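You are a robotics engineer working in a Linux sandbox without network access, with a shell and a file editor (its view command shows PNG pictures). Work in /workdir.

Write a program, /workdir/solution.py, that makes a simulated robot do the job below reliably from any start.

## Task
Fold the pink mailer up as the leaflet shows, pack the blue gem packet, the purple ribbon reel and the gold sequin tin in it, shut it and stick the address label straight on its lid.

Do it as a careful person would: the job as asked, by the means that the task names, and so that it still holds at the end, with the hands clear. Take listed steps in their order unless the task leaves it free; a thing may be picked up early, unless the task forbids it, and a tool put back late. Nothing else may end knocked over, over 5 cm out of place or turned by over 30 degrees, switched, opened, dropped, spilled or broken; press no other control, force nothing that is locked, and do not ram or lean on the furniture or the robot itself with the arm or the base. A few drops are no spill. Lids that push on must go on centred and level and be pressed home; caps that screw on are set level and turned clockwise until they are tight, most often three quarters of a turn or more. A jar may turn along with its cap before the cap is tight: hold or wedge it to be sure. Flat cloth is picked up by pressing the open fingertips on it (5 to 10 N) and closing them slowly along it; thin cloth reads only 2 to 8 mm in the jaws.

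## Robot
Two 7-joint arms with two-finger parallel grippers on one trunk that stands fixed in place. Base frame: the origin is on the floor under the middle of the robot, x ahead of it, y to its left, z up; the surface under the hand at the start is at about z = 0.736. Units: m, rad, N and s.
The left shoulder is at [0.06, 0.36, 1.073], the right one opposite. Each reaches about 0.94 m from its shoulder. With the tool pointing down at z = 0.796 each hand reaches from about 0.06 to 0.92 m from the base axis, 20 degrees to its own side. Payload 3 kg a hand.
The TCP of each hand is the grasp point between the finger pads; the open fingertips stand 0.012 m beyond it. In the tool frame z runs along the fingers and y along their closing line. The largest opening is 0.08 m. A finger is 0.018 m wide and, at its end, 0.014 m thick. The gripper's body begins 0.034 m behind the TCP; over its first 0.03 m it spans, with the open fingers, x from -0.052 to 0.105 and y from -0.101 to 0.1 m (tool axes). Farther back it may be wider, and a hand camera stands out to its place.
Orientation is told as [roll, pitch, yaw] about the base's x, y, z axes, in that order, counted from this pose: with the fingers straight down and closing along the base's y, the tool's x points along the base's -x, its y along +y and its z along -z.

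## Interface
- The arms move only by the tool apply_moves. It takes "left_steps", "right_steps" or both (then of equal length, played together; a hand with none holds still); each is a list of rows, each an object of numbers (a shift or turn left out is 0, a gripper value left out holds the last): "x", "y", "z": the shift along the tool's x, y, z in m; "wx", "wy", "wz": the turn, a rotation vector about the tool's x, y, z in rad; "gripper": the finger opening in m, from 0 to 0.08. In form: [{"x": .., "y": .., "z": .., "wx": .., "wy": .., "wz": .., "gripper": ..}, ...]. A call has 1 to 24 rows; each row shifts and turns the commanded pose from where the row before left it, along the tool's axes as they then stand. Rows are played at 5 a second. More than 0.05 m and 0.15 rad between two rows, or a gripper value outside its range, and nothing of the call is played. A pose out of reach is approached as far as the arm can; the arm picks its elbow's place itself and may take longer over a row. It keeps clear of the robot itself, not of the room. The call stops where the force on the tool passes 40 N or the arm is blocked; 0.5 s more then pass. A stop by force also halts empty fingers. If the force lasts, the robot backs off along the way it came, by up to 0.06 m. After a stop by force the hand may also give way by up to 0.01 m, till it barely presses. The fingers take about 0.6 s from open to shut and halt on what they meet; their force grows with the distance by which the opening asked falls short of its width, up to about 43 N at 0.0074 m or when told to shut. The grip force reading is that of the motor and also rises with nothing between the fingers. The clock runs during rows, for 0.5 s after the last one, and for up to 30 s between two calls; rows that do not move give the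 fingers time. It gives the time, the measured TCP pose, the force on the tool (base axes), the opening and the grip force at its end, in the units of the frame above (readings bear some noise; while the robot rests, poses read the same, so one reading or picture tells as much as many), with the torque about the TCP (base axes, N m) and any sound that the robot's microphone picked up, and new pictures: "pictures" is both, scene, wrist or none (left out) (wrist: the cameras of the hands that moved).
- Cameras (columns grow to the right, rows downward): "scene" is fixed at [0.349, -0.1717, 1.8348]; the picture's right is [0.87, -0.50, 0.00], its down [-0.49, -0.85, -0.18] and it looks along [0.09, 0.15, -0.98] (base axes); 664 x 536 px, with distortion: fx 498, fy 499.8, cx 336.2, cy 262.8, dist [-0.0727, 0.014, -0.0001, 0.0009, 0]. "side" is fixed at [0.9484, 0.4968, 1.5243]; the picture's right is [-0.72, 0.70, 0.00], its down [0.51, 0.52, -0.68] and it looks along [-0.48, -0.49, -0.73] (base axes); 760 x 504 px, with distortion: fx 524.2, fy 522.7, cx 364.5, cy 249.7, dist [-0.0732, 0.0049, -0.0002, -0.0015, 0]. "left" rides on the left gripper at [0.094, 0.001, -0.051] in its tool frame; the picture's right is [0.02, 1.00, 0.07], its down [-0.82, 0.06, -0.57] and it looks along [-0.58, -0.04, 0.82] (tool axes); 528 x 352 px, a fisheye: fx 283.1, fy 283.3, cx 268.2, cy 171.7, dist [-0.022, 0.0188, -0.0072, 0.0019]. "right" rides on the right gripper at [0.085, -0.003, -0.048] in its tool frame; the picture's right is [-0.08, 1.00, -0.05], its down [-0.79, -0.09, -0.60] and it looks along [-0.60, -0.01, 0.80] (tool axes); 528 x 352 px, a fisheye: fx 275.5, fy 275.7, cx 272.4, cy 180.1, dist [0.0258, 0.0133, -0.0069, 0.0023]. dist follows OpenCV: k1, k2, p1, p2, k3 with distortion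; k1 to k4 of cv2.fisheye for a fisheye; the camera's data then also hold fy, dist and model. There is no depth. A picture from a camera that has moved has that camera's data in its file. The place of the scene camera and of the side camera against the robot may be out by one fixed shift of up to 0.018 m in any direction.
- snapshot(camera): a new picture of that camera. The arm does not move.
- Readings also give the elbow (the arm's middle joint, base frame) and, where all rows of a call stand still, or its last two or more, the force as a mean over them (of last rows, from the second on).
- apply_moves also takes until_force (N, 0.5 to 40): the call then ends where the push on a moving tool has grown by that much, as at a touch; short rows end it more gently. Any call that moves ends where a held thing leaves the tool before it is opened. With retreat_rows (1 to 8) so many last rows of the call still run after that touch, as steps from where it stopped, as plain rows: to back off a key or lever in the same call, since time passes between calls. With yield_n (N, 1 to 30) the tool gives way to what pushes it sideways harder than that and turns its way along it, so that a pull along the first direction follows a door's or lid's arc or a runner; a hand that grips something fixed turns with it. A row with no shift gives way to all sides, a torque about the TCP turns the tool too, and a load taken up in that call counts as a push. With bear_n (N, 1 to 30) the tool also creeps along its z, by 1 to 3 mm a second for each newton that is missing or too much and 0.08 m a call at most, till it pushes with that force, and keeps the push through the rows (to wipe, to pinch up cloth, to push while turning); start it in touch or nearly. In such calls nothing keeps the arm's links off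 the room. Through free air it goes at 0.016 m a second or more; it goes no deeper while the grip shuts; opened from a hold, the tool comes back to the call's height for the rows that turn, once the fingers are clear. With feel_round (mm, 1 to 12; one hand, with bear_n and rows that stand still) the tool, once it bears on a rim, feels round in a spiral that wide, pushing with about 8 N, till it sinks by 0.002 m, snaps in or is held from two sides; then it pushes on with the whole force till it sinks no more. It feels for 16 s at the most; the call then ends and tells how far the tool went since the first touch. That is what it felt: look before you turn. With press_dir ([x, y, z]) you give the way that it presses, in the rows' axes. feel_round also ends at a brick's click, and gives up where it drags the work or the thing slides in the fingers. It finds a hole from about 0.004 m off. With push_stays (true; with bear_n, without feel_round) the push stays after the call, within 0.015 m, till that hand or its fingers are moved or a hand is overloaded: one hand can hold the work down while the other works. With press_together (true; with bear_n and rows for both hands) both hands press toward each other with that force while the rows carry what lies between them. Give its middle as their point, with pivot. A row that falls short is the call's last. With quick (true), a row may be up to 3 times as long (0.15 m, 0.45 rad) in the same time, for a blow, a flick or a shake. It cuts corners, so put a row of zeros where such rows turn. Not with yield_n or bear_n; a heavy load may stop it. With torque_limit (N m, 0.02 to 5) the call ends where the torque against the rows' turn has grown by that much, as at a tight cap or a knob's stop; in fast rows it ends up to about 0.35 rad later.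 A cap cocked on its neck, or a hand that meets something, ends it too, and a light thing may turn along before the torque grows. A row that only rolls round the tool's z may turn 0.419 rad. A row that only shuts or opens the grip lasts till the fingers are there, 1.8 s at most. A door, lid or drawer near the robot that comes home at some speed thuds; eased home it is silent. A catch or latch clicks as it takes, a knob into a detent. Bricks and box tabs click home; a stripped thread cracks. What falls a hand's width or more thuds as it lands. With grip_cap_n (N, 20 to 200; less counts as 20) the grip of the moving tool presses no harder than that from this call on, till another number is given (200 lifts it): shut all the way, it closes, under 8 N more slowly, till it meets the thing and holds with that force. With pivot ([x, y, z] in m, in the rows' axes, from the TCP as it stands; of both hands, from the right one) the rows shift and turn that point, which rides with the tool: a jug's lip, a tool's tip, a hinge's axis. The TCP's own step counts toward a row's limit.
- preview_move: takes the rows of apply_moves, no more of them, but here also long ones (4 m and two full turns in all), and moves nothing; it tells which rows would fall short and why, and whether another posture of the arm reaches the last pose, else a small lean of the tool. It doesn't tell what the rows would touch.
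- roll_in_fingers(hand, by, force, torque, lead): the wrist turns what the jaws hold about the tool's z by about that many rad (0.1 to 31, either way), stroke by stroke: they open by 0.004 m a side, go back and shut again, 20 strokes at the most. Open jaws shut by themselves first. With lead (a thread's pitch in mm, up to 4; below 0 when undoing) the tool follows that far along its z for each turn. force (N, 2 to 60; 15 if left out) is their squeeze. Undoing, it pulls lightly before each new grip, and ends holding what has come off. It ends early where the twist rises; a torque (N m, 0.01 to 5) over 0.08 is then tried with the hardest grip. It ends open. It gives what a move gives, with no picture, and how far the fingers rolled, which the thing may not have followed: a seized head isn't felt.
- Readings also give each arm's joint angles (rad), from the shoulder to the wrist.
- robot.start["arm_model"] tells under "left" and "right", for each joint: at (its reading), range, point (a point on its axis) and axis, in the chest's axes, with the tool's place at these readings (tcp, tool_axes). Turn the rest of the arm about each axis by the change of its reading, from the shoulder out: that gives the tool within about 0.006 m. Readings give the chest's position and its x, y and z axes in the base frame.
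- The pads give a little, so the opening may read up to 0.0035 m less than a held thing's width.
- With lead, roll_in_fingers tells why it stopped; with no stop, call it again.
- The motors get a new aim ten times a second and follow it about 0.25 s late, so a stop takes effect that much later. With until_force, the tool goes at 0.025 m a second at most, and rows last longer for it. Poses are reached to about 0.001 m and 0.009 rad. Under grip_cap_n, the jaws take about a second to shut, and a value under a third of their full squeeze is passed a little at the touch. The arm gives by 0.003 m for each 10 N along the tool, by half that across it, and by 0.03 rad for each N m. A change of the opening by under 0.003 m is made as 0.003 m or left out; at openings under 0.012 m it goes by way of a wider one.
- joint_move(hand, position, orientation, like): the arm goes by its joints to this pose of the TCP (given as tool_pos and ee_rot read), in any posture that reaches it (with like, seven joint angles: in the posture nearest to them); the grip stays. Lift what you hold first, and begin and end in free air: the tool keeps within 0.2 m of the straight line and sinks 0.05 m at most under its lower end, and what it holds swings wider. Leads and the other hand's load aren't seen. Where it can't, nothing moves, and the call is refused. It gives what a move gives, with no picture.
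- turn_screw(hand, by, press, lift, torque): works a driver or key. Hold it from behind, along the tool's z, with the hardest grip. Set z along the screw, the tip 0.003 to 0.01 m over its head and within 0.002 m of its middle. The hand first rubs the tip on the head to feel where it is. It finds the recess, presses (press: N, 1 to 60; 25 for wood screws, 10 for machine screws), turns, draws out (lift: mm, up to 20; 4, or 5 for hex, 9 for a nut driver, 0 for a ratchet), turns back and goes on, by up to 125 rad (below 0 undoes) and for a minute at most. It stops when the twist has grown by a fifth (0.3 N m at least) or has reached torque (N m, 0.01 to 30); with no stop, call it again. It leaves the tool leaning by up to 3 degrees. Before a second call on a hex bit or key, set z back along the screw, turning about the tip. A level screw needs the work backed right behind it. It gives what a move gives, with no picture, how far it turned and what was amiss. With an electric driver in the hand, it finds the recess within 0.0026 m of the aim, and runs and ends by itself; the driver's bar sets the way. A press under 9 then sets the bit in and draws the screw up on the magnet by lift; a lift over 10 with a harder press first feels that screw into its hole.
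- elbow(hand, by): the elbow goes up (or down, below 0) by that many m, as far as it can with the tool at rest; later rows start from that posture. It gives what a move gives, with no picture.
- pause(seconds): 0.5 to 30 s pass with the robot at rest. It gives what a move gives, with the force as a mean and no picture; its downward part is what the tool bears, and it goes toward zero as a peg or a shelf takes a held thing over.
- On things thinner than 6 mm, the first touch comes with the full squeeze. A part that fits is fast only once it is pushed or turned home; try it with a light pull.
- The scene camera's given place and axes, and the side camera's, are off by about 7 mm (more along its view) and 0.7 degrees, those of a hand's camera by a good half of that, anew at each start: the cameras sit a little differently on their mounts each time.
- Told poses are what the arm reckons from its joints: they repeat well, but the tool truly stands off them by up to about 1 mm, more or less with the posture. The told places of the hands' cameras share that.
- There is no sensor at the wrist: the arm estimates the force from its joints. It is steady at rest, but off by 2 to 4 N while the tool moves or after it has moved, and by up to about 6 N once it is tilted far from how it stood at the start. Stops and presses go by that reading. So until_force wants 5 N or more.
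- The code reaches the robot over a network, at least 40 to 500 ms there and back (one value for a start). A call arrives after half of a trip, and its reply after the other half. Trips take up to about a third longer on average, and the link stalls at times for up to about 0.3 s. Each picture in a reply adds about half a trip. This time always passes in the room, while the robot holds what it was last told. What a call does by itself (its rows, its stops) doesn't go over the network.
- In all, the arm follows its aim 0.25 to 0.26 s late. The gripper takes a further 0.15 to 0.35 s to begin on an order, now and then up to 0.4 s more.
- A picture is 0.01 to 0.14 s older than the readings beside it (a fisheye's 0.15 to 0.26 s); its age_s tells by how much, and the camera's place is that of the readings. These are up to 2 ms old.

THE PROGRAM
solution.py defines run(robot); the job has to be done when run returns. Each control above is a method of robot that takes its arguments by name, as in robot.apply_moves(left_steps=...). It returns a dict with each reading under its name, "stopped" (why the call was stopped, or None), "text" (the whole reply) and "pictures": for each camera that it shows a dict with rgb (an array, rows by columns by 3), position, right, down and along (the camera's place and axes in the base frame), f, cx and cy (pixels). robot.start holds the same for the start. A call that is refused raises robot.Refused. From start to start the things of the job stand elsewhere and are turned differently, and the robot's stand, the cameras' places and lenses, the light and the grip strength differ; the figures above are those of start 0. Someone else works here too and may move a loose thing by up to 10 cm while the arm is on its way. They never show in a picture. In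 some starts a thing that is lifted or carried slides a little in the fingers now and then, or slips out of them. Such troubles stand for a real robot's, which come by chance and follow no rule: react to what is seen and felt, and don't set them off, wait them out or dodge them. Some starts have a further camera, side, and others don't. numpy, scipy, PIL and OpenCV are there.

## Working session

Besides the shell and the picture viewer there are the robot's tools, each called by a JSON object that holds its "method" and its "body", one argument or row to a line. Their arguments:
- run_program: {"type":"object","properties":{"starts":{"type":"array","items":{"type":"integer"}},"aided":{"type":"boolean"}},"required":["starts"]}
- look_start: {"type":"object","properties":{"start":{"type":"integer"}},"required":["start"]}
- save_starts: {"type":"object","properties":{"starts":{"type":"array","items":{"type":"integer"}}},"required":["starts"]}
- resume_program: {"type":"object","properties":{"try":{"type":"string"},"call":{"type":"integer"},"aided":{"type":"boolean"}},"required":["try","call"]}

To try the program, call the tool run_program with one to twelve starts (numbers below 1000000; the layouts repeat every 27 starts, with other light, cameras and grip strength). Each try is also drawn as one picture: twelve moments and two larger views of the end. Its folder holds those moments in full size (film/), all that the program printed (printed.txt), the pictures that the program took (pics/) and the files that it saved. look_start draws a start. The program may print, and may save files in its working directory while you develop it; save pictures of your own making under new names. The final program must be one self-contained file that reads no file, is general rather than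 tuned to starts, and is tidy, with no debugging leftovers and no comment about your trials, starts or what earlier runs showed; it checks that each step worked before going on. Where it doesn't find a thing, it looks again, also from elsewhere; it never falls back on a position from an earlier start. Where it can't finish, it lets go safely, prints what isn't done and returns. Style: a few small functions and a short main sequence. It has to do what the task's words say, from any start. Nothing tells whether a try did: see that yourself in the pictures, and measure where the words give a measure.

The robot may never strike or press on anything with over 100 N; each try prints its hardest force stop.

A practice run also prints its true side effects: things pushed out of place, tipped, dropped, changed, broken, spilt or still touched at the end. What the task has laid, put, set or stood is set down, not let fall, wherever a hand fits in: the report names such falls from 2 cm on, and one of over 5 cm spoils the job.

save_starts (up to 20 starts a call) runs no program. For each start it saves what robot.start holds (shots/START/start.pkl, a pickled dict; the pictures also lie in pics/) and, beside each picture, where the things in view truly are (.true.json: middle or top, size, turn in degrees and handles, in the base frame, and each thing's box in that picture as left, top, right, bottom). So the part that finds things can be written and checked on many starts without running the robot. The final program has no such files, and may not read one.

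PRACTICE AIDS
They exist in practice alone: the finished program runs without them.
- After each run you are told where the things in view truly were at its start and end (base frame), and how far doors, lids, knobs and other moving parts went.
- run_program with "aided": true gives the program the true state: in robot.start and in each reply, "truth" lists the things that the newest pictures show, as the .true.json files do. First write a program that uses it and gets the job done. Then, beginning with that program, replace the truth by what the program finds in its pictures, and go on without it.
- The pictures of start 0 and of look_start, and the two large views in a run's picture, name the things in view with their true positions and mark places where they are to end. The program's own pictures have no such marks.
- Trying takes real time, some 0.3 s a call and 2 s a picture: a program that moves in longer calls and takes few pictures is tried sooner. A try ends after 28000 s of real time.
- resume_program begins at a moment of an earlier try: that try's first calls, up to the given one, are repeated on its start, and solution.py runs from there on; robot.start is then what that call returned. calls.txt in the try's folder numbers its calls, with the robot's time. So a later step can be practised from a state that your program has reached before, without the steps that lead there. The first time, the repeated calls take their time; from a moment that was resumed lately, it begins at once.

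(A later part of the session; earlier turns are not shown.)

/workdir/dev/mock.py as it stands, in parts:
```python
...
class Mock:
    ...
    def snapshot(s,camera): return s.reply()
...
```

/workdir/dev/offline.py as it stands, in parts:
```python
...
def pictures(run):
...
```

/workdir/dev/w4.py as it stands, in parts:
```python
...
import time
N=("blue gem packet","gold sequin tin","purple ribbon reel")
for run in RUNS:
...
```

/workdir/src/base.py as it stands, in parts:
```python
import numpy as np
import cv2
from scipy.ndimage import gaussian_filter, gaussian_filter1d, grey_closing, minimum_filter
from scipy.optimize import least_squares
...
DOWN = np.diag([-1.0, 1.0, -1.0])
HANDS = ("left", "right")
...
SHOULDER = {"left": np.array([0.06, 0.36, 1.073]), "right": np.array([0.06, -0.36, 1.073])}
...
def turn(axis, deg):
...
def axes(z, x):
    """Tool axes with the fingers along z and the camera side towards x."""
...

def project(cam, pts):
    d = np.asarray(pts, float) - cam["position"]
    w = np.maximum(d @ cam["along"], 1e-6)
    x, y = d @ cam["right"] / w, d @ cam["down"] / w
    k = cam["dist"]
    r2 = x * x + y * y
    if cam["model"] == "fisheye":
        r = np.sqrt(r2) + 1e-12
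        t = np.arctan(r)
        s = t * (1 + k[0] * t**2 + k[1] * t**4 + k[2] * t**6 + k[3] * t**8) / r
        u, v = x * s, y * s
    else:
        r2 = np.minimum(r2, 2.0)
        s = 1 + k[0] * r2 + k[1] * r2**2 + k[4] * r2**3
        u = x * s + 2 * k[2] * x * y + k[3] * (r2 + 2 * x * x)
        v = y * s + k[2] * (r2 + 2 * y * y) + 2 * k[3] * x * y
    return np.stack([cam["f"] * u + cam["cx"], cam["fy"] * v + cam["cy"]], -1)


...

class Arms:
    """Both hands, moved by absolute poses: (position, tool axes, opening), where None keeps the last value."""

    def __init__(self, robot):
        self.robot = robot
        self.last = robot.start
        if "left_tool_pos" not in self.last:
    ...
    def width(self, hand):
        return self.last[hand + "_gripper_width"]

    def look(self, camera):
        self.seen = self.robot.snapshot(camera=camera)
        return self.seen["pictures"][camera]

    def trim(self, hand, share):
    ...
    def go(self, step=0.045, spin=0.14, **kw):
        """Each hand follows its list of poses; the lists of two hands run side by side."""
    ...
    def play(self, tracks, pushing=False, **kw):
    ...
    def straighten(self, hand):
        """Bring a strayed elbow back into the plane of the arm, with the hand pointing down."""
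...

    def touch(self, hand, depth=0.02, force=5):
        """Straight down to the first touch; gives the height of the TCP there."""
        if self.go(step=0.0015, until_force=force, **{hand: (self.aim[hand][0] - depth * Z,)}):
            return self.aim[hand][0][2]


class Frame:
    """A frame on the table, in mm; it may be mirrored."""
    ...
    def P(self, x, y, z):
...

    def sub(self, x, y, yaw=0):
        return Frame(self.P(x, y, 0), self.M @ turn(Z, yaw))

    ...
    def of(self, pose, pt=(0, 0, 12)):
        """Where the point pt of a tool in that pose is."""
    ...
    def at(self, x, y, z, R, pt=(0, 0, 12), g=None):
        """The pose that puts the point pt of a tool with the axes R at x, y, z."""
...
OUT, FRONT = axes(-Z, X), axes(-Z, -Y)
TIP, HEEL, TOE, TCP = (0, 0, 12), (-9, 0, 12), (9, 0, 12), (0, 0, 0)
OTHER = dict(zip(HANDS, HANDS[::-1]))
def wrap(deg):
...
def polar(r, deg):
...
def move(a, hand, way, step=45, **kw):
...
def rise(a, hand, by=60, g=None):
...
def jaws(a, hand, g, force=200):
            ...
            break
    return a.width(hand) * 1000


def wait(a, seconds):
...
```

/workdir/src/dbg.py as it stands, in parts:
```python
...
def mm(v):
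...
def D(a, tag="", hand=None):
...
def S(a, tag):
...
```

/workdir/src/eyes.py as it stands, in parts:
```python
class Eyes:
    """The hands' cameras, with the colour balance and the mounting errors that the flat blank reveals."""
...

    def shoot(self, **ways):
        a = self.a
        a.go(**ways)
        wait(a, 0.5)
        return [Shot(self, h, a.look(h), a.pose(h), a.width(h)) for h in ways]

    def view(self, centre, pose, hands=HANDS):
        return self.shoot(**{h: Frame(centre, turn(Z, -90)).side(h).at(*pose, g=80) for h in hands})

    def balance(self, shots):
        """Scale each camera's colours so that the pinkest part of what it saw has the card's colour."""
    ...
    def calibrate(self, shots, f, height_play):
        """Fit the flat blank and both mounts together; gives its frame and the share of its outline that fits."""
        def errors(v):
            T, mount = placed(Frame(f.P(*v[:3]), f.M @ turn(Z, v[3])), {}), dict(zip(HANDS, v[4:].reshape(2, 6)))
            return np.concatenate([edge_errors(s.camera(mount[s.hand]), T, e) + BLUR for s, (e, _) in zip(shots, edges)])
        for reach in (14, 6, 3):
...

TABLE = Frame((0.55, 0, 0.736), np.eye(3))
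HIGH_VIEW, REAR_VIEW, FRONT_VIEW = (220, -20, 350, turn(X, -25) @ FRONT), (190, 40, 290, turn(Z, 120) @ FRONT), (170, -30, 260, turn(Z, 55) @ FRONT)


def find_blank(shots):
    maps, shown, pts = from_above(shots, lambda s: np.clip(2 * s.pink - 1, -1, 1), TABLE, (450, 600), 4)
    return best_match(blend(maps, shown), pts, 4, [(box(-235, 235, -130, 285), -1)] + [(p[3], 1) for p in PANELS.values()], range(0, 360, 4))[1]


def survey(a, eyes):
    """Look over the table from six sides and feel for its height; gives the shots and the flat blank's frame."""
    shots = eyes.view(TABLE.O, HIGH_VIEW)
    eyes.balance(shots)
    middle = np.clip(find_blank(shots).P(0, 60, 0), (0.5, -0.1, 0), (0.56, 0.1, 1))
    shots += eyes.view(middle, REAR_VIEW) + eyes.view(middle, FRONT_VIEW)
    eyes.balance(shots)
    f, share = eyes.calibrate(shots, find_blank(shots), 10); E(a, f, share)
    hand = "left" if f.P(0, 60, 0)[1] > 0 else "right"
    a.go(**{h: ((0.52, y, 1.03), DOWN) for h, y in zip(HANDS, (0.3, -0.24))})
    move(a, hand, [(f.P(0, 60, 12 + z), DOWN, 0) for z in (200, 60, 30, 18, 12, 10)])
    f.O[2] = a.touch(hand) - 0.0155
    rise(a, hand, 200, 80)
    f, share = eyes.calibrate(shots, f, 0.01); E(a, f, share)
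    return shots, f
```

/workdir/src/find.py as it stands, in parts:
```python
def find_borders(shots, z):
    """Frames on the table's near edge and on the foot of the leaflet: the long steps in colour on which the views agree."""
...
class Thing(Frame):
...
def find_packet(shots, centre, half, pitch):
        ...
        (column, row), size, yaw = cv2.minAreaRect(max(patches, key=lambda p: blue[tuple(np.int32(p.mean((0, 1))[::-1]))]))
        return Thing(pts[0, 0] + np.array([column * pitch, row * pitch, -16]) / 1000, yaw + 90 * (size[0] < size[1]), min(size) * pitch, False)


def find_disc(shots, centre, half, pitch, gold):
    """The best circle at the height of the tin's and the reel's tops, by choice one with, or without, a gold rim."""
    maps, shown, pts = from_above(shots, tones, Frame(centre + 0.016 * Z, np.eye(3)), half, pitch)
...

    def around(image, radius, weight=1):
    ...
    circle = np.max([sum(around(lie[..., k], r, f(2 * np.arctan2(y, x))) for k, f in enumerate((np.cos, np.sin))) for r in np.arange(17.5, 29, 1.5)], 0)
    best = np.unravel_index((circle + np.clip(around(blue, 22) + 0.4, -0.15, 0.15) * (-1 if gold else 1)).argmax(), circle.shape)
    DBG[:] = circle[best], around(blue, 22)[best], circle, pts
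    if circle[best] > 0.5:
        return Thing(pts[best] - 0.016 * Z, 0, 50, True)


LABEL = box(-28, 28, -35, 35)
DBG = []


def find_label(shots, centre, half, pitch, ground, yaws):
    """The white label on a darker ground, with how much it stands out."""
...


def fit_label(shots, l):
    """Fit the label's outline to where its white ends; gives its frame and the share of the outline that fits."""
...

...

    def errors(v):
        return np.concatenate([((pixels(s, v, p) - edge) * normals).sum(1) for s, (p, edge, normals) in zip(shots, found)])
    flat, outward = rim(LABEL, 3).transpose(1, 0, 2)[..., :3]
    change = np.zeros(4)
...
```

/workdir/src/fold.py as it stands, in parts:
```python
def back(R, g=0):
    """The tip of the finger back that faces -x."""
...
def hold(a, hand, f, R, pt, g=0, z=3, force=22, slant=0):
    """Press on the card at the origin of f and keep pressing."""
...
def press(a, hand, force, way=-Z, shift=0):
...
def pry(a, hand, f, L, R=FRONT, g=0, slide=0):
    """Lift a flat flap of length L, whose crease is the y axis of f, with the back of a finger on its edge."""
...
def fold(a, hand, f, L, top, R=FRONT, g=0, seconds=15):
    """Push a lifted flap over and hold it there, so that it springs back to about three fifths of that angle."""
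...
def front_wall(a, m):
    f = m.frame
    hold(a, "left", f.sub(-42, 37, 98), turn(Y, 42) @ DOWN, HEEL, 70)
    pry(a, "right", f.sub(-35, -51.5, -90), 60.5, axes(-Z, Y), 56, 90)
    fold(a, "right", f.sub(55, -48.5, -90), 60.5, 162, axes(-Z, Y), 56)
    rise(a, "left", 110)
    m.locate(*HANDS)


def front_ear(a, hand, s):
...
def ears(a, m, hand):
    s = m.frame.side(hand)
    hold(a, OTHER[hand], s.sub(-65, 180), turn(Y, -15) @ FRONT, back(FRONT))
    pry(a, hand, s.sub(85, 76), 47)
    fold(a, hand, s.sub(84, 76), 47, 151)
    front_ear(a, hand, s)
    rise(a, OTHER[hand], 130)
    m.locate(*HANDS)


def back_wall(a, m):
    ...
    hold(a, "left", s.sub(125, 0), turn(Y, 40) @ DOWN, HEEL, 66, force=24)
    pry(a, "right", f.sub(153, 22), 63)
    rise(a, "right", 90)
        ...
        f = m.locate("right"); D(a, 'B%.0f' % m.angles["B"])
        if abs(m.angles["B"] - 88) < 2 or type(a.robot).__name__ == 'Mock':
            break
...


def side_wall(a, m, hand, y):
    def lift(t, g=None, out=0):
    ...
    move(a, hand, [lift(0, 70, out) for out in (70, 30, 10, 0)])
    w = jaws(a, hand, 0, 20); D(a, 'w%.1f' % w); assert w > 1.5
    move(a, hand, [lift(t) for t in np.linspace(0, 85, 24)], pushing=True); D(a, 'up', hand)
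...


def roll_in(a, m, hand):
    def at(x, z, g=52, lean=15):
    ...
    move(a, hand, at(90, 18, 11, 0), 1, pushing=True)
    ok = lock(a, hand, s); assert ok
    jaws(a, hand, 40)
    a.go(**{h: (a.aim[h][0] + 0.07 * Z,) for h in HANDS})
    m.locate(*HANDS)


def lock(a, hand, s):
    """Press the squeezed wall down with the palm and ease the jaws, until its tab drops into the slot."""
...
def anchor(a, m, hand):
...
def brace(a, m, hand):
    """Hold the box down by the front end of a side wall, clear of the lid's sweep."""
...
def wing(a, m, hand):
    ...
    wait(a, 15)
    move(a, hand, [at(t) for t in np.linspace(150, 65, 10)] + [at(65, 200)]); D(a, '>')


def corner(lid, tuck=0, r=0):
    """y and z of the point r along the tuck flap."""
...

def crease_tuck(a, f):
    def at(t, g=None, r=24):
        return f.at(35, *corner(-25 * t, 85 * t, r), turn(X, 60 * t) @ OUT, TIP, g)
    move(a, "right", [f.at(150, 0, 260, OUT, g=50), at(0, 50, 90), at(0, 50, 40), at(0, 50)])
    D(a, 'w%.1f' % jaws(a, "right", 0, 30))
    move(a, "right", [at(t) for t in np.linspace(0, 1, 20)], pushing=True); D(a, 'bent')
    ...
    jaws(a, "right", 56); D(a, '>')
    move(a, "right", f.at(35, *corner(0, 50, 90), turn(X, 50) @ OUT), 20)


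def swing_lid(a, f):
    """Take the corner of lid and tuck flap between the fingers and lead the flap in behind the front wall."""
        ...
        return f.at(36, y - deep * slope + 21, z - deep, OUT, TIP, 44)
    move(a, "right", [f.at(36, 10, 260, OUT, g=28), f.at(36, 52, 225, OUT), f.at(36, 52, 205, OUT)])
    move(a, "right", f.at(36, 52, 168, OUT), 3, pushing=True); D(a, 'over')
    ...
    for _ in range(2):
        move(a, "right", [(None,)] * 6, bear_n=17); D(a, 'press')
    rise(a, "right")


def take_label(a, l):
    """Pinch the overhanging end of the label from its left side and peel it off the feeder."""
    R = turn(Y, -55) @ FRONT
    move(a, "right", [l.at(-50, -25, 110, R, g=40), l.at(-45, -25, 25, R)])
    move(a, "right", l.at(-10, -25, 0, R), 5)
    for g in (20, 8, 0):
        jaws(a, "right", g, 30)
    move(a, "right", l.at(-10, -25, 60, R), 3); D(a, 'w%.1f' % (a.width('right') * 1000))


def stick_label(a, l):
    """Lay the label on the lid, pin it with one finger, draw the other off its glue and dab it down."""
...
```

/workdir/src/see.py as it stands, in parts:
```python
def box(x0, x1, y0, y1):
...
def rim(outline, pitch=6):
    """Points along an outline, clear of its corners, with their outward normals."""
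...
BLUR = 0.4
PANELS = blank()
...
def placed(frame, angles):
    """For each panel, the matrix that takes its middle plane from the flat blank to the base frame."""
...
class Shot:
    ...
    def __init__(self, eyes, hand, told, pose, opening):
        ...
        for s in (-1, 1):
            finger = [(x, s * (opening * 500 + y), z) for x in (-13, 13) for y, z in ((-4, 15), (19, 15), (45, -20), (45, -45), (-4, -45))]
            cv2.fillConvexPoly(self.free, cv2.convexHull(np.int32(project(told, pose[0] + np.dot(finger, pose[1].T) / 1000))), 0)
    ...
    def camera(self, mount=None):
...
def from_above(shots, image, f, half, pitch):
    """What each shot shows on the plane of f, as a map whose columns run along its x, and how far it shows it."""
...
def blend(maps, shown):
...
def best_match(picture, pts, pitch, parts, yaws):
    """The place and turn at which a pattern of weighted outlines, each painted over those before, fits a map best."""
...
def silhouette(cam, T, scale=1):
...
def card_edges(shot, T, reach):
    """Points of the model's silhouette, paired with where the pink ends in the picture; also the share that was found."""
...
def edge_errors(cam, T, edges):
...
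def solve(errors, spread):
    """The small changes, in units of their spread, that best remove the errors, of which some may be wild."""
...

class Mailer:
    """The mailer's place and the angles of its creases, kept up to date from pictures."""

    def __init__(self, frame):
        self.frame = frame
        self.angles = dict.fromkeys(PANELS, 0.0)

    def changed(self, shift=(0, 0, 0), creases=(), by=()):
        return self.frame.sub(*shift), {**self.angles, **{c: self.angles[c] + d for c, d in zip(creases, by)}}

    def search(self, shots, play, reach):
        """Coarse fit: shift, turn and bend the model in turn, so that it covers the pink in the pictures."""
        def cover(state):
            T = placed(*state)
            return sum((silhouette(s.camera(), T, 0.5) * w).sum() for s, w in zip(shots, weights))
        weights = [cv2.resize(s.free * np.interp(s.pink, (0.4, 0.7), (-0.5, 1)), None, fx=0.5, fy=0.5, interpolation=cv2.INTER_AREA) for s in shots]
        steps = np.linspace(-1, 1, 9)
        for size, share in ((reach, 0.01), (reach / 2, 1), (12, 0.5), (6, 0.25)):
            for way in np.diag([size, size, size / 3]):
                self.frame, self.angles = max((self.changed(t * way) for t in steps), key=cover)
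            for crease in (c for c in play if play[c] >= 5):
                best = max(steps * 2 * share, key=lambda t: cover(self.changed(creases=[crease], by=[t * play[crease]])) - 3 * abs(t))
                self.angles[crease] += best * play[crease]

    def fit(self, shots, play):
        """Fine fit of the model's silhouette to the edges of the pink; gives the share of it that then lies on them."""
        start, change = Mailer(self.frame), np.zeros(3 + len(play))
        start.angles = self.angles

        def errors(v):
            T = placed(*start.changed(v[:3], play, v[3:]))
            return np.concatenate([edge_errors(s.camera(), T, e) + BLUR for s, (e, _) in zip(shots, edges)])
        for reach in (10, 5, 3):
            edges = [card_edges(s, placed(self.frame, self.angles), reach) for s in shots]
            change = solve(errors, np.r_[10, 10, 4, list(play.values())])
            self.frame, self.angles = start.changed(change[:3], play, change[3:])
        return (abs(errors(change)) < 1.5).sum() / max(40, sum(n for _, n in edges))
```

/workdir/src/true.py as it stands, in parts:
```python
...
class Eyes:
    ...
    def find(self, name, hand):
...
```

```bash
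cd /workdir && cp -r src src_aided && python3 - <<'E'
s=open('src/base.py').read()
a=s.index('def project'); b=s.index('class Arms')
s=s[:a]+'''def project(cam, pts):
    """Where points show in the picture of a hand's fisheye camera."""
    d = np.asarray(pts, float) - cam["position"]
    x, y = d @ cam["right"], d @ cam["down"]
    r = np.hypot(x, y) + 1e-12
    t = np.minimum(np.arctan2(r, d @ cam["along"]), 1.4)
    s = t * np.polyval([*cam["dist"][::-1], 1], t * t) / r
    return np.stack([cam["f"] * x * s + cam["cx"], cam["fy"] * y * s + cam["cy"]], -1)


class Unfinished(Exception):
    """A step has not worked, and trying again has not helped."""


'''+s[b:]
s=s.replace('''    def look(self, camera):
        self.seen = self.robot.snapshot(camera=camera)
        return self.seen["pictures"][camera]
''','''    def look(self, hand):
        return self.robot.snapshot(camera=hand)["pictures"][hand]
''')
s=s.replace('''        return self.last[hand + "_gripper_width"]
''','''        return self.last[hand + "_gripper_width"] * 1000
''').replace("return a.width(hand) * 1000","return a.width(hand)")
s=s.replace('''        if self.go(step=0.0015, until_force=force, **{hand: (self.aim[hand][0] - depth * Z,)}):
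            return self.aim[hand][0][2]
''','''        self.go(step=0.0015, until_force=5, **{hand: (self.aim[hand][0] - depth / 1000 * Z,)})
        return self.pose(hand)[0][2]
''').replace("depth=0.02, force=5","depth=20")
open('src/base.py','w').write(s)

s=open('src/see.py').read()
s=s.replace("opening * 500","opening / 2")
a=s.index('class Mailer')
s=s[:a]+'''class Mailer:
    """The mailer's place and the angles of its creases, kept up to date from pictures."""

    def __init__(self, eyes, frame):
        self.eyes, self.frame = eyes, frame
        self.angles = dict.fromkeys(PANELS, 0.0)
        self.loose = set()

    def locate(self, *hands, bent=()):
        """Look at the mailer anew; bent holds the creases just worked on, with the angles that they should have."""
        self.loose.update(bent)
        expected = self.frame, dict(self.angles, **dict(bent))
        for view, reach in ((BOX_VIEW, 24), (FRONT_VIEW, 120), (HIGH_VIEW, 120)):
            shots = self.eyes.view(expected[0].O, view, hands)
            state = search(shots, expected, list(bent), reach)
            (self.frame, self.angles), share = fit(shots, state, {c: 6 if c in bent else 2.5 for c in sorted(self.loose)})
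            if share > 0.5:
                return self.frame
        raise Unfinished("the mailer isn't to be seen as it should be")

    def fix(self, *creases):
        self.loose.difference_update(creases)
        self.angles.update(dict.fromkeys(creases, 90.0))


def changed(state, shift=(0, 0, 0), creases=(), by=()):
    frame, angles = state
    return frame.sub(*shift), {**angles, **{c: angles[c] + d for c, d in zip(creases, by)}}


def search(shots, state, creases, reach):
    """Coarse fit: shift, turn and bend the model by turns, so that it covers the pink in the pictures."""
    def cover(state):
        T = placed(*state)
        return sum((silhouette(s.camera(), T, 0.5) * w).sum() for s, w in zip(shots, weights)) - 0.3 * sum(abs(state[1][c] - meant[c]) for c in creases)
    weights = [cv2.resize(s.free * np.interp(s.pink, (0.4, 0.7), (-0.5, 1)), None, fx=0.5, fy=0.5, interpolation=cv2.INTER_AREA) for s in shots]
    meant = state[1]
    for size, bends in ((reach, [0]), (reach / 2, range(-120, 61, 10)), (12, range(-120, 121, 10)), (6, range(-9, 10, 3))):
        for way in np.diag([size, size, size / 3]):
            state = max((changed(state, t * way) for t in np.linspace(-1, 1, 9)), key=cover)
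        for c in creases:
            state = max((changed(state, creases=[c], by=[d]) for d in bends if d == 0 or -45 < state[1][c] + d < 150), key=cover)
    return state


def fit(shots, state, play):
    """Fine fit of the model's silhouette to the edges of the pink; also gives the share of it that then lies on them."""
    def bent(v):
        return changed(state, v[:3], play, v[3:])

    def errors(v):
        T = placed(*bent(v))
        return np.concatenate([edge_errors(s.camera(), T, e) for s, (e, _) in zip(shots, edges)])
    change = np.zeros(3 + len(play))
    for reach in (10, 5, 3):
        edges = [card_edges(s, placed(*bent(change)), reach) for s in shots]
        change = solve(errors, np.r_[10, 10, 4, list(play.values())])
    return bent(change), (abs(errors(change)) < 1.5).sum() / max(40, sum(n for _, n in edges))
'''
s=s.replace("- edge) * normals).sum(1)\n","- edge) * normals).sum(1) + BLUR\n")
open('src/see.py','w').write(s)

s=open('src/eyes.py').read()
s=s.replace(" + BLUR for"," for")
s=s.replace('''        a = self.a
        a.go(**ways)
        wait(a, 0.5)
''','''        """Move the hands and take a picture with each."""
        a = self.a
        a.go(**ways)
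        for hand in ways if high else ():
            a.straighten(hand)
        wait(a, 0.5)
''').replace("def shoot(self, **ways)","def shoot(self, high=False, **ways)").replace("self.shoot(**{h: Frame","self.shoot(True, **{h: Frame")
a=s.index('TABLE = '); b=s.index('def find_blank')
s=s[:a]+'''TABLE = Frame((0.55, 0, 0.736), np.eye(3))
HIGH_VIEW = 220, -20, 350, turn(X, -25) @ FRONT
WIDE_VIEW = 370, 40, 330, turn(X, -25) @ FRONT
REAR_VIEW = 190, 40, 290, turn(Z, 120) @ FRONT
FRONT_VIEW = 170, -30, 260, turn(Z, 55) @ FRONT
BOX_VIEW = 170, 0, 240, turn(Z, 55) @ FRONT


'''+s[b:]
a=s.index('def survey')
s=s[:a]+'''def survey(a, eyes):
    """Look over the table from six sides and feel for its height; gives the shots and the flat blank's frame."""
    for first in (HIGH_VIEW, WIDE_VIEW, HIGH_VIEW):
        shots = eyes.view(TABLE.O, first)
        eyes.balance(shots)
        middle = np.clip(find_blank(shots).P(0, 60, 0), (0.5, -0.1, 0), (0.56, 0.1, 1))
        shots += eyes.view(middle, REAR_VIEW) + eyes.view(middle, FRONT_VIEW)
        eyes.balance(shots)
        f, share = eyes.calibrate(shots, find_blank(shots), 10)
        if share > 0.75:
            hand = "left" if f.P(0, 60, 0)[1] > 0.05 else "right"
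            home(a, 0.05, *HANDS)
            move(a, hand, [(f.P(0, 60, 12 + z), DOWN, 0) for z in (200, 60, 30, 18, 12, 10)])
            f.O[2] = a.touch(hand) - 0.0155
            rise(a, hand, 200, 80)
            return shots, eyes.calibrate(shots, f, 0.01)[0]
    raise Unfinished("no flat pink mailer is to be seen")
'''
open('src/eyes.py','w').write(s)

s=open('src/find.py').read()
s=s.replace("min(size) * pitch, False","min(size) * pitch + 2, False")
s=s.replace('''    best = np.unravel_index((circle + np.clip(around(blue, 22) + 0.4, -0.15, 0.15) * (-1 if gold else 1)).argmax(), circle.shape)
    DBG[:] = circle[best], around(blue, 22)[best], circle, pts
    if circle[best] > 0.5:
''','''    circle *= (around(blue, 22) < -0.3) == gold
    best = np.unravel_index(circle.argmax(), circle.shape)
    if circle[best] > 0.64:
''').replace("by choice one with, or without, a gold rim","among those with, or without, a gold rim")
s=s.replace('''LABEL = box(-28, 28, -35, 35)
DBG = []
''','''FINDERS = {"gem packet": find_packet, "ribbon reel": partial(find_disc, gold=False), "sequin tin": partial(find_disc, gold=True)}
LABEL, FEEDER = box(-28, 28, -35, 35), box(-60, 60, -11, 107)
''')
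a=s.index('def find_label'); b=s.index('def fit_label')
s=s[:a]+'''def find_label(shots, centre, half, pitch, height=75, ground=(FEEDER, -0.35)):
    """The white label on its darker ground, at that height over the table."""
    maps, shown, pts = from_above(shots, lambda s: np.log(s.rgb[..., 1] + 8), Frame(centre + height / 1000 * Z, np.eye(3)), half, 2 * pitch)
    light = blend(np.clip(grey_closing(maps, (1, 4 // pitch, 4 // pitch)) - np.median(maps[shown]), -0.7, 0.4), shown)
    score, l = best_match(light, pts, 2 * pitch, [ground, (LABEL, 1)], range(0, 360, 4))
    if score > 0.08:
        return l


'''+s[b:]
open('src/find.py','w').write(s)
s=open('src/base.py').read()
s=s.replace("import numpy as np\nimport cv2\n","from functools import partial\n\nimport cv2\nimport numpy as np\n")
s+='''

def home(a, y, *hands):
    """Park hands high up, to the sides of the work at y."""
    a.go(**{h: ((0.52, y + (0.33 if h == "left" else -0.33), 1.04), DOWN, 0.08) for h in hands})
    for hand in hands:
        a.straighten(hand)


def insist(step, *args):
    """Repeat a step until it tells that it has worked."""
    if not any(step(*args) for _ in range(3)):
        raise Unfinished(step.__name__.replace("_", " ") + " has failed three times")
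'''
open('src/base.py','w').write(s)
E
cat > src/things.py <<'E'


# Rectangles about the mailer (half width, front, back) that its card, the fingers and the hands' bodies pass over.
CARD_ROOM = [(218, -52, 52), (132, -112, 205), (77, -112, 266)]
FINGER_ROOM = [(262, -110, 110), (190, -125, 150), (95, -205, 0)]
HAND_ROOM = [(345, -60, 85), (270, -135, 130), (160, -260, 0), (200, 0, 225)]
# The open fingers, the body and the camera of a hand, as boxes in tool axes.
HAND = np.array([((-9, -56, -40), (9, 56, 12)), ((-30, -101, -200), (30, 101, -34)), ((-52, -35, -200), (115, 35, -34))])
PIVOT, SWING = 55, 70


def fence(f, outline, heights):
    """Points all round a thing with that outline."""
    return np.array([f.P(x, y, z) for x, y in [*outline, *rim(outline, 10)[:, 0, :2]] for z in heights])


def gap(f, room, pts):
    """How far each point lies outside the room, in mm."""
    x, y, _ = f.local(np.atleast_2d(pts)).T
    out = np.array([[abs(x) - w, np.maximum(front - y, y - rear)] for w, front, rear in room])
    return (np.linalg.norm(np.maximum(out, 0), axis=1) + np.minimum(out.max(1), 0)).min(0)


def clearance(p, R, pts):
    """How far the nearest of the points is from an open hand in that pose, in mm."""
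    q = ((pts - p) @ R * 1000)[:, None]
    return np.maximum(HAND[:, 0] - q, q - HAND[:, 1]).max(2).min()


class Table:
    """The table's near edge, the things that have to stay where they are, and the things to pack."""

    def __init__(self, eyes, shots, z):
        self.eyes = eyes
        self.edge, leaflet = find_borders(shots, z)
        self.area = np.array([(self.edge.O[0] + 0.86) / 2, -0.05, z]), (round((0.94 - self.edge.O[0]) * 500), 620), 2
        self.things = {name: find(shots, *self.area) or self.look_about(name, find) for name, find in FINDERS.items()}
        self.label = find_label(shots, *self.area)
        l = self.locate_label()
        self.fixed = np.vstack([fence(l, FEEDER, (-50, -25, 0)), fence(l, LABEL, [0]), fence(leaflet, box(-12, 10, -215, 215), (10, 60, 120))])

    def near(self, p):
        return np.array([*p[:2], self.edge.O[2]]), (140, 140), 1

    def look_about(self, name, find):
        for view in (HIGH_VIEW, WIDE_VIEW, REAR_VIEW, FRONT_VIEW):
            for shot in self.eyes.view(TABLE.O, view):
                found = find([shot], *self.area)
                if found:
                    return found
        raise Unfinished(f"the {name} is nowhere to be seen")

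    def locate_label(self):
        """Measure the label on its feeder from two sides."""
        for _ in range(3):
            p = (self.label or self.look_about("label", find_label)).O
            shots = self.eyes.shoot(right=(p + (-0.02, 0.04, 0.14), DOWN, 0.08))
            self.label = find_label(shots, *self.near(p))
            if self.label:
                shots += self.eyes.shoot(right=self.label.at(-45, -25, 80, turn(Y, -35) @ FRONT))
                self.label, share = fit_label(shots, self.label)
                if share > 0.6:
                    return self.label
            self.label = None
        raise Unfinished("the label isn't to be seen on its feeder")

    def obstacles(self, but):
        return np.vstack([self.fixed] + [fence(t, box(-23, 23, -23, 23) if t.round else box(-38, 38, -23, 23), [12])
                                         for name, t in self.things.items() if t and name != but])


def sweep_gap(f, goal, pts):
    """How far each point stays from the blank on its way to the goal: first slid, then turned."""
    p, q = f.sub(0, PIVOT), goal.sub(0, PIVOT)
    way = [Frame(p.O + t * (q.O - p.O), p.M) for t in np.linspace(0.2, 1, 5)]
    way += [q.sub(0, 0, t * wrap(f.yaw - goal.yaw)) for t in np.linspace(0, 1, 13)]
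    return np.min([gap(w.sub(0, -PIVOT), CARD_ROOM + [(170, -90, 90)], pts) for w in way], 0)


def in_the_way(f, goal, pts):
    return 45 - np.minimum(gap(goal, FINGER_ROOM, pts), sweep_gap(f, goal, pts))


def work_place(f, table):
    """Where to fold: square to the robot, on the table, clear of what must stay and, if it can be, of the loose things."""
    def cost(goal):
        x, y, _ = goal.O
        blocked = max(0, 10 - min(gap(goal, HAND_ROOM, table.fixed).min(), sweep_gap(f, goal, table.fixed).min()))
        overhang = max(0, 150 - table.edge.local(goal.O)[0])
        moves = sum(0.03 if t.O[1] > y else 0.15 for t in table.things.values() if in_the_way(f, goal, t.O)[0] > 0)
        return abs(x - 0.5) + abs(y - 0.05) + 0.1 * blocked + 0.02 * overhang + moves
    return min((Frame((x, y, f.O[2]), turn(Z, -90)) for x in np.arange(0.42, 0.565, 0.01) for y in np.arange(0.03, 0.125, 0.015)), key=cost)


def free_spot(f, goal, table, name, hand):
    """The nearest place for a thing that is out of the way and easy for that hand to get at."""
    p, others = table.things[name].O, table.obstacles(name)
    spots = np.array([(x, y, p[2]) for x in np.arange(0.3, 0.8, 0.01) for y in np.arange(max(table.label.O[1] - 0.16, -0.45), 0.6, 0.01)])
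    reach = np.linalg.norm((spots - SHOULDER[hand])[:, :2], axis=1)
    spots = spots[(table.edge.local(spots)[:, 0] > 60) & (reach > 0.37) & (reach < 0.72) & (in_the_way(f, goal, spots) < -20)]
    for q in spots[np.argsort(np.linalg.norm(spots - p, axis=1))]:
        if clearance(q + 0.016 * Z, DOWN, others) > 25:
            return q
    raise Unfinished(f"there is no room to put the {name} aside")


def drag(a, f, goal):
    """Slide and turn the flat blank towards the goal, caged between fingers in two opposite notches."""
    def finger(hand, g, slack, z):
        side = 1 if hand == "right" else -1
        half = abs(g.M.T @ DOWN) @ (9, 14, 0)
        return g.P(*(side * np.sign(notch) * (np.abs(notch) + half[:2] + slack)), z + 12), DOWN, 0

    def both(way):
        for i in range(0, len(way), 8):
            a.go(**{h: [finger(h, g, slack, floor[h] + z) for g, slack, z in way[i:i + 8]] for h in HANDS})

    def bearing(notch):
        return wrap(f.yaw + np.degrees(np.arctan2(notch[1], notch[0])) + 90)

    def reach(notch):
        return np.clip(bearing(notch) + wrap(goal.yaw - f.yaw), -SWING, SWING) - bearing(notch)
    notches = [n for n in ((132, 52), (132, -52), (-132, 52), (-132, -52)) if abs(bearing(n)) < SWING + 4]
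    notch = max(notches, key=lambda n: abs(reach(n)) - 0.01 * abs(bearing(n)))
    floor = dict.fromkeys(HANDS, 0)
    both([(f, 12, 110), (f, 12, 60)])
    for h in HANDS:
        move(a, h, [finger(h, f, (-15, -35), z) for z in (60, 30, 18, 12, 10)])
        a.touch(h)
        floor[h] = max(f.of(a.pose(h))[2] - 1.3, 0.3)
        move(a, h, [finger(h, f, slack, floor[h] + 10) for slack in ((-15, -35), 12)], 15)
    both([(f, 12, 5), (f, 12, 2)] + [(f, slack, 0) for slack in (12, 12, 8, 4, 1)])
    p, q = f.sub(0, PIVOT), goal.sub(0, PIVOT)
    way = [Frame(p.O + t * (q.O - p.O), p.M) for t in np.linspace(0, 1, 2 + int(np.linalg.norm(q.O - p.O) / 0.008))]
    way += [way[-1].sub(0, 0, t) for t in np.linspace(0, reach(notch), 2 + int(abs(reach(notch)) / 2.5))]
    way = [g.sub(0, -PIVOT) for g in way]
    both([(g, 1, 0) for g in way]); D(a, 'drag%.0f%+.0f %.1f %.1f' % (bearing(notch), reach(notch), *floor.values()))
    both([(way[-1], slack, z) for slack, z in ((1, 0), (6, 0), (12, 0), (12, 0), (12, 20), (12, 110))])
    return way[-1]


def grasp(hand, t, obstacles):
    """The pose, as near to the upright and usual one as may be, in which the hand closes across a thing and meets nothing."""
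    def pose(yaw, lean):
        R = turn(Z, yaw) @ turn(Y, lean) @ DOWN
        return t.P(0, 0, 4 + abs(R[2]) @ (9, 0, 12)) - turn(Z, yaw) @ X * (0 if t.round else 0.005), R

    def cost(choice):
        p, R = pose(*choice)
        wrist = np.linalg.norm((p - 0.23 * R[:, 2] - SHOULDER[hand])[:2]) * 1000
        return abs(choice[0]) + 5 * abs(choice[1]) + 30 * (max(0, 8 - clearance(p, R, obstacles)) + max(0, 333 - wrist, wrist - 750))
    swing = np.degrees(np.arctan2(*(t.O - SHOULDER[hand])[1::-1]))
    yaws = range(-180, 180, 15) if t.round else wrap(t.yaw + np.array([0, 180]))
    yaws = [y for y in yaws if (y - swing) * (1 if hand == "right" else -1) > -108]
    return pose(*min(((yaw, lean) for yaw in yaws for lean in (0, -20, 20, 38)), key=cost))


def pick(a, table, name, hand, obstacles):
    """Come down on a thing, looking twice on the way in case it has been moved, and grip it; gives its width, or None."""
    t = table.things[name]
    for height in (0.13, 0.04):
        p, R = grasp(hand, t, obstacles)
        was, t = t, FINDERS[name](table.eyes.shoot(**{hand: (p + height * Z, R, 0.08)}), *table.near(t.O))
        table.things[name] = t or (was if height < 0.1 else None)
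        if not t or np.linalg.norm(t.O - was.O) > 0.015:
            break
    else:
        p, R = grasp(hand, t, obstacles)
        move(a, hand, [(p + z * Z, R) for z in (0.03, 0.022, 0.018)])
        if not move(a, hand, (p,), 2, until_force=8) and abs(jaws(a, hand, 0, 20) - t.width) < 9:
            return a.width(hand)
        jaws(a, hand, 80)
    move(a, hand, (p + 0.13 * Z,)); D(a, 'missed')


def fetch(a, table, name, f, obstacles):
    """Get a thing into the jaws of the hand on its side of f; gives the hand and the thing's width."""
    for _ in range(6):
        table.things[name] = table.things[name] or table.look_about(name, FINDERS[name])
        hand = "left" if table.things[name].O[1] > f.O[1] else "right"
        home(a, f.O[1], *HANDS)
        width = pick(a, table, name, hand, obstacles)
        if width:
            D(a, '%s w%.1f' % (name, width))
            return hand, width
    raise Unfinished(f"the {name} can't be picked up")


def set_down(a, hand, way, p, width):
    """Carry the held thing along the way, lower it to the first touch, the TCP to p at most, and let go; tells whether it got there."""
    stop = move(a, hand, way + [(p + z * Z,) for z in (0.045, 0.031, 0.025)], 20)
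    if stop and a.width(hand) > width - 10:
        raise Unfinished("the hand was stopped while carrying")
    if not stop:
        move(a, hand, (p,), 1.5, until_force=6); D(a, 'down%.1f' % ((a.pose(hand)[0] - p)[2] * 1000))
    held = a.width(hand) > width - 10
    jaws(a, hand, width + 7)
    rise(a, hand, max(0, (p - a.aim[hand][0])[2] * 1000 + 115))
    return held


def put_aside(a, table, name, f, goal):
    hand, width = fetch(a, table, name, f.sub(0, PIVOT), table.obstacles(name))
    spot = free_spot(f, goal, table, name, hand); D(a, '>%s' % np.round(spot[:2], 2))
    p, R = a.aim[hand]
    q = np.array([*spot[:2], p[2] - 0.003])
    lift = 0.05 if all(clearance(p + t * (q - p), R, table.fixed) > 30 for t in (0, 0.3, 0.7)) else 0.1
    set_down(a, hand, [(p + lift * Z,), (q + lift * Z, turn(Z, -np.degrees(np.arctan2(-R[0, 1], R[1, 1]))) @ R)], q, width)
    table.things[name] = FINDERS[name](table.eyes.shoot(**{hand: (None, None, 0.08)}), *table.near(a.aim[hand][0]))
    table.things[name] = table.things[name] or table.look_about(name, FINDERS[name])
    home(a, goal.O[1], hand)


def make_room(a, table, m):
    """Put aside what is in the way, and bring the flat blank to where it can be folded."""
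    goal = work_place(m.frame, table); D(a, 'goal%s' % goal.O[:2])
    for _ in range(12):
        f = m.frame
        blocking = [name for name, t in table.things.items() if in_the_way(f, goal, t.O)[0] > 0]
        if blocking:
            put_aside(a, table, max(blocking, key=lambda name: abs(table.things[name].O[1] - goal.O[1])), f, goal)
            continue
        f = m.locate(*HANDS)
        if np.linalg.norm(f.O - goal.O) < 0.008 and abs(wrap(f.yaw - goal.yaw)) < 3:
            return
        m.frame = drag(a, f, goal)
    raise Unfinished("the blank can't be brought into place")


def pack(a, table, m, name):
    """The packet goes to the right, the reel to the left, and the tin onto the packet."""
    f = m.frame
    mailer = np.vstack([fence(f, box(-90, 90, -53, 53), (20, 40, 64)), fence(f, box(-132, 132, 48, 64), (80, 130, 180, 215))])
    hand, width = fetch(a, table, name, f, np.vstack([table.obstacles(name), mailer]))
    x = (51 - width / 2) * (-1 if name == "ribbon reel" else 1)
    way = [(a.aim[hand][0] + 0.09 * Z,), f.side(hand).at(270, -10, 95, FRONT), f.at(x, -4, 90, FRONT)]
    arrived = set_down(a, hand, way, f.P(x, -4, 28), width)
    t = FINDERS[name](table.eyes.shoot(**{hand: (None, None, 0.08)}), *table.near(a.aim[hand][0]))
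    inside = arrived or gap(f, [(80, -50, 50)], t.O if t else a.aim[hand][0])[0] < 0
    table.things[name] = None if inside else t
    move(a, hand, f.side(hand).at(200, -40, 170, FRONT))
    m.locate(*HANDS)
    return inside
E
python3 - <<'E'
s=open('/workdir/src/base.py').read()
s=s.replace('''    def sub(self''','''    def local(self, pts):
        return (pts - self.O) @ self.M * 1000

    def sub(self''')
open('/workdir/src/base.py','w').write(s)
s=open('/workdir/src/fold.py').read()
s=s.replace('''    pry(a, "right", f.sub(-35, -51.5, -90)''','''    if m.angles["front"] < 20:
        pry(a, "right", f.sub(-35, -51.5, -90)''')
s=s.replace('''    rise(a, "left", 110)
    m.locate(*HANDS)
''','''    rise(a, "left", 110)
    m.locate(*HANDS, bent={"front": 92, "left front ear": -30, "right front ear": -30})
    return m.angles["front"] > 80
''')
s=s.replace('''    s = m.frame.side(hand)
    hold(a, OTHER[hand], s.sub(-65, 180), turn(Y, -15) @ FRONT, back(FRONT))
    pry(a, hand, s.sub(85, 76), 47)
    fold(a, hand, s.sub(84, 76), 47, 151)
    front_ear(a, hand, s)
    rise(a, OTHER[hand], 130)
    m.locate(*HANDS)
''','''    s, rear, front = m.frame.side(hand), hand + " back ear", hand + " front ear"
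    hold(a, OTHER[hand], s.sub(-65, 180), turn(Y, -15) @ FRONT, back(FRONT))
    if m.angles[rear] < 35:
        pry(a, hand, s.sub(85, 76), 47)
    if m.angles[rear] < 65:
        fold(a, hand, s.sub(84, 76), 47, 151)
    if m.angles[front] < 65:
        front_ear(a, hand, s)
    rise(a, OTHER[hand], 130)
    m.locate(*HANDS, bent={rear: 90, front: 90})
    return min(m.angles[rear], m.angles[front]) >= 65
''')
a=s.index('    pry(a, "right", f.sub(153, 22), 63)'); b=s.index('def side_wall')
s=s[:a]+'''    start = max(0, m.angles["back"])
    if start < 10:
        pry(a, "right", f.sub(153, 22), 63)
        m.angles["right inner"] = 11
        rise(a, "right", 90)
    move(a, "right", [f.at(85, 90 - 1.2 * start, 100 + start, FRONT, g=40)] + [at(start, 40, out) for out in (40, 15, 4, 0)])
    if jaws(a, "right", 0, 20) > 1.5:
        move(a, "right", [at(t) for t in np.linspace(start, max(56, start), 15)], pushing=True)
        move(a, "right", [at(t) for t in np.linspace(max(56, start), 90, 22)], pushing=True); D(a, 'up', 'right')
        move(a, "left", s.at(160, 0, 60, turn(Y, 40) @ DOWN))
        s = m.locate("left", bent={"back": 85}).side("left")
        hold(a, "left", s.sub(85, 25 + polar(59, m.angles["back"])[0]), turn(Y, 18) @ turn(X, 14) @ FRONT, back(FRONT, 66), 80, 60, 18); D(a, 'hold')
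    jaws(a, "right", 30)
    move(a, "right", (a.aim["right"][0] - 0.06 * a.aim["right"][1][:, 2],))
    for _ in range(5):
        f = m.locate("right", bent={"back": m.angles["back"]})
        off = m.angles["back"] - 88
        if abs(off) < 2:
            return True
        if abs(off) > 15:
            break
        press(a, "left", 18, shift=f.M @ Y * off * 0.0012); D(a, 'trim')
    rise(a, "left")
    m.locate(*HANDS, bent={"back": 50})


'''+s[b:]
s=s.replace('''    s = m.frame.side(hand)
    move(a, hand, s.at(245, y, 50, FRONT, g=0))
''','''    s, y = m.frame.side(hand), 26 if hand == "right" else -22
    outer, top, inner = (f"{hand} {part}" for part in ("outer", "top", "inner"))
    if m.angles[outer] + m.angles[top] + m.angles[inner] < 8:
        pry(a, hand, s.sub(153, y), 63)
    move(a, hand, s.at(245, y, 50, FRONT, g=0))
''').replace("def side_wall(a, m, hand, y):","def side_wall(a, m, hand):")
a=s.index("    w = jaws(a, hand, 0, 20); D"); b=s.index('def roll_in')
s=s[:a]+'''    if jaws(a, hand, 0, 20) > 1.5:
        move(a, hand, [lift(t) for t in np.linspace(0, 85, 24)], pushing=True); D(a, 'up w%.1f' % a.width(hand), hand)
        wait(a, 8)
        move(a, hand, [lift(t) for t in np.linspace(85, 55, 6)], pushing=True)
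    jaws(a, hand, 60); D(a, 'rest')
    rise(a, hand)
    m.locate(hand, bent={outer: 50, inner: 42})
    return m.angles[outer] > 25 and m.angles[inner] > 20


'''+s[b:]
s=s.replace('''    ok = lock(a, hand, s); assert ok
    jaws(a, hand, 40)
    a.go(**{h: (a.aim[h][0] + 0.07 * Z,) for h in HANDS})
    m.locate(*HANDS)
''','''    if not lock(a, hand, s):
        raise Unfinished(f"the {hand} wall's tab doesn't go into its slot")
    jaws(a, hand, 40)
    a.go(**{h: (a.aim[h][0] + 0.07 * Z,) for h in HANDS})
    m.fix(*(f"{hand} {part}" for part in ("outer", "top", "inner", "front ear", "back ear")))
    m.angles.update(front=89, back=89)
    m.locate(*HANDS)
''')
s=s.replace(" or type(a.robot).__name__ == 'Mock'","")
s=s.replace('''    move(a, hand, [at(t) for t in np.linspace(150, 65, 10)] + [at(65, 200)]); D(a, '>')
''','''    move(a, hand, [at(t) for t in np.linspace(150, 65, 10)] + [at(65, 200)]); D(a, '>')
    m.locate(hand, bent={hand + " wing": 92})
    return m.angles[hand + " wing"] > 80
''')
s=s.replace("def crease_tuck(a, f):","def crease_tuck(a, m):").replace("def swing_lid(a, f):","def swing_lid(a, m):")
s=s.replace('''    move(a, "right", [f.at(150, 0, 260, OUT, g=50)''','''    f = m.frame
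    move(a, "right", [f.at(150, 0, 260, OUT, g=50)''').replace('''    D(a, 'w%.1f' % jaws(a, "right", 0, 30))''','''    jaws(a, "right", 0, 30)''')
s=s.replace('''turn(X, 50) @ OUT), 20)
''','''turn(X, 50) @ OUT), 20)
    m.locate("right", bent={"tuck": 47, "lid": -3})
    return m.angles["tuck"] > 30
''')
s=s.replace('''    move(a, "right", [f.at(36, 10, 260''','''    f = m.frame
    move(a, "right", [f.at(36, 10, 260''').replace('''D(a, 'press')
    rise(a, "right")
''','''D(a, 'press')
    rise(a, "right")
    m.locate("right", bent={"lid": 91, "tuck": 89})
    return m.angles["back"] + m.angles["lid"] > 174
''')
s=s.replace("(a.width('right') * 1000)","a.width('right')")
open('/workdir/src/fold.py','w').write(s)
E
cat > src/main.py <<'E'


def fold_up(a, table, m):
    make_room(a, table, m)
    S(a, 'F')
    insist(front_wall, a, m)
    for hand in ("right", "left"):
        S(a, 'ears ' + hand[0])
        insist(ears, a, m, hand)
    S(a, 'B')
    insist(back_wall, a, m)
    for hand in ("right", "left"):
        S(a, 'side ' + hand[0])
        insist(side_wall, a, m, hand)
        S(a, 'roll ' + hand[0])
        roll_in(a, m, hand)
        anchor(a, m, hand)
        m.locate(OTHER[hand])
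    rise(a, "left")
    m.fix("front", "back")
    m.loose.add("lid")
    m.locate(*HANDS)


def pack_all(a, table, m):
    for name in FINDERS:
        S(a, name[:3])
        insist(pack, a, table, m, name)


def shut(a, table, m):
    S(a, 'wing l')
    brace(a, m, "right")
    insist(wing, a, m, "left")
    rise(a, "right")
    m.locate(*HANDS)
    S(a, 'wing r')
    brace(a, m, "left")
    insist(wing, a, m, "right")
    S(a, 'tuck')
    insist(crease_tuck, a, m)
    S(a, 'shut')
    if not swing_lid(a, m):
        raise Unfinished("the lid doesn't stay down")
    rise(a, "left")
    m.fix("left wing", "right wing", "tuck")
    m.locate(*HANDS)


def label(a, table, m):
    S(a, 'label')
    home(a, m.frame.O[1], *HANDS)
    insist(take_label, a, table)
    stick_label(a, Frame(m.frame.P(20, 0, 62.5), m.frame.M))
    f = m.locate(*HANDS)
    shots = table.eyes.shoot(left=f.at(-300, 0, 240, FRONT), right=f.at(20, -10, 170, FRONT))[1:]
    l = find_label(shots, f.P(20, 0, 0), (50, 60), 1, 63, (box(-45, 45, -48, 48), -0.8))
    if not l or fit_label(shots, l)[1] < 0.5:
        raise Unfinished("the label isn't to be seen on the lid")


def let_go(a):
    """Set down what is carried, open the jaws and take the hands away."""
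    for hand in HANDS:
        if a.last[hand + "_gripper_force"] > 10 and a.width(hand) > 30:
            a.touch(hand, 200)
        jaws(a, hand, min(80, a.width(hand) + 25))
    for hand in HANDS:
        rise(a, hand, max(0, 1.02 - a.aim[hand][0][2]) * 1000)
    home(a, 0.05, *HANDS)


def run(robot):
    a = Arms(robot)
    eyes = Eyes(a)
    jobs = {"folding the mailer": fold_up, "packing it": pack_all, "shutting it": shut, "labelling it": label}
    try:
        S(a, 'survey')
        shots, frame = survey(a, eyes)
        home(a, 0.05, *HANDS)
        table, m = Table(eyes, shots, frame.O[2]), Mailer(eyes, frame)
        S(a, 'room')
        for name in list(jobs):
            jobs[name](a, table, m)
            del jobs[name]
    except (Unfinished, robot.Refused) as trouble:
        print(f"Not done: {', '.join(jobs)}; {trouble}.")
    let_go(a)
E
python3 - <<'E'
s=open('/workdir/src/fold.py').read()
s=s.replace('''def take_label(a, l):''','''def take_label(a, table):''').replace('''    R = turn(Y, -55) @ FRONT
    move(a, "right", [l.at(-50, -25, 110, R, g=40), l.at(-45, -25, 25, R)])
''','''    l, R = table.locate_label(), turn(Y, -55) @ FRONT
    move(a, "right", [l.at(-45, -25, 60, R, g=40), l.at(-45, -25, 25, R)])
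''').replace('''D(a, 'w%.1f' % a.width('right'))
''','''D(a, 'w%.2f' % a.width('right'))
    return fit_label(table.eyes.shoot(right=(None,)), l)[1] < 0.5
''')
open('/workdir/src/fold.py','w').write(s)
E
```

```text
(no output)
```

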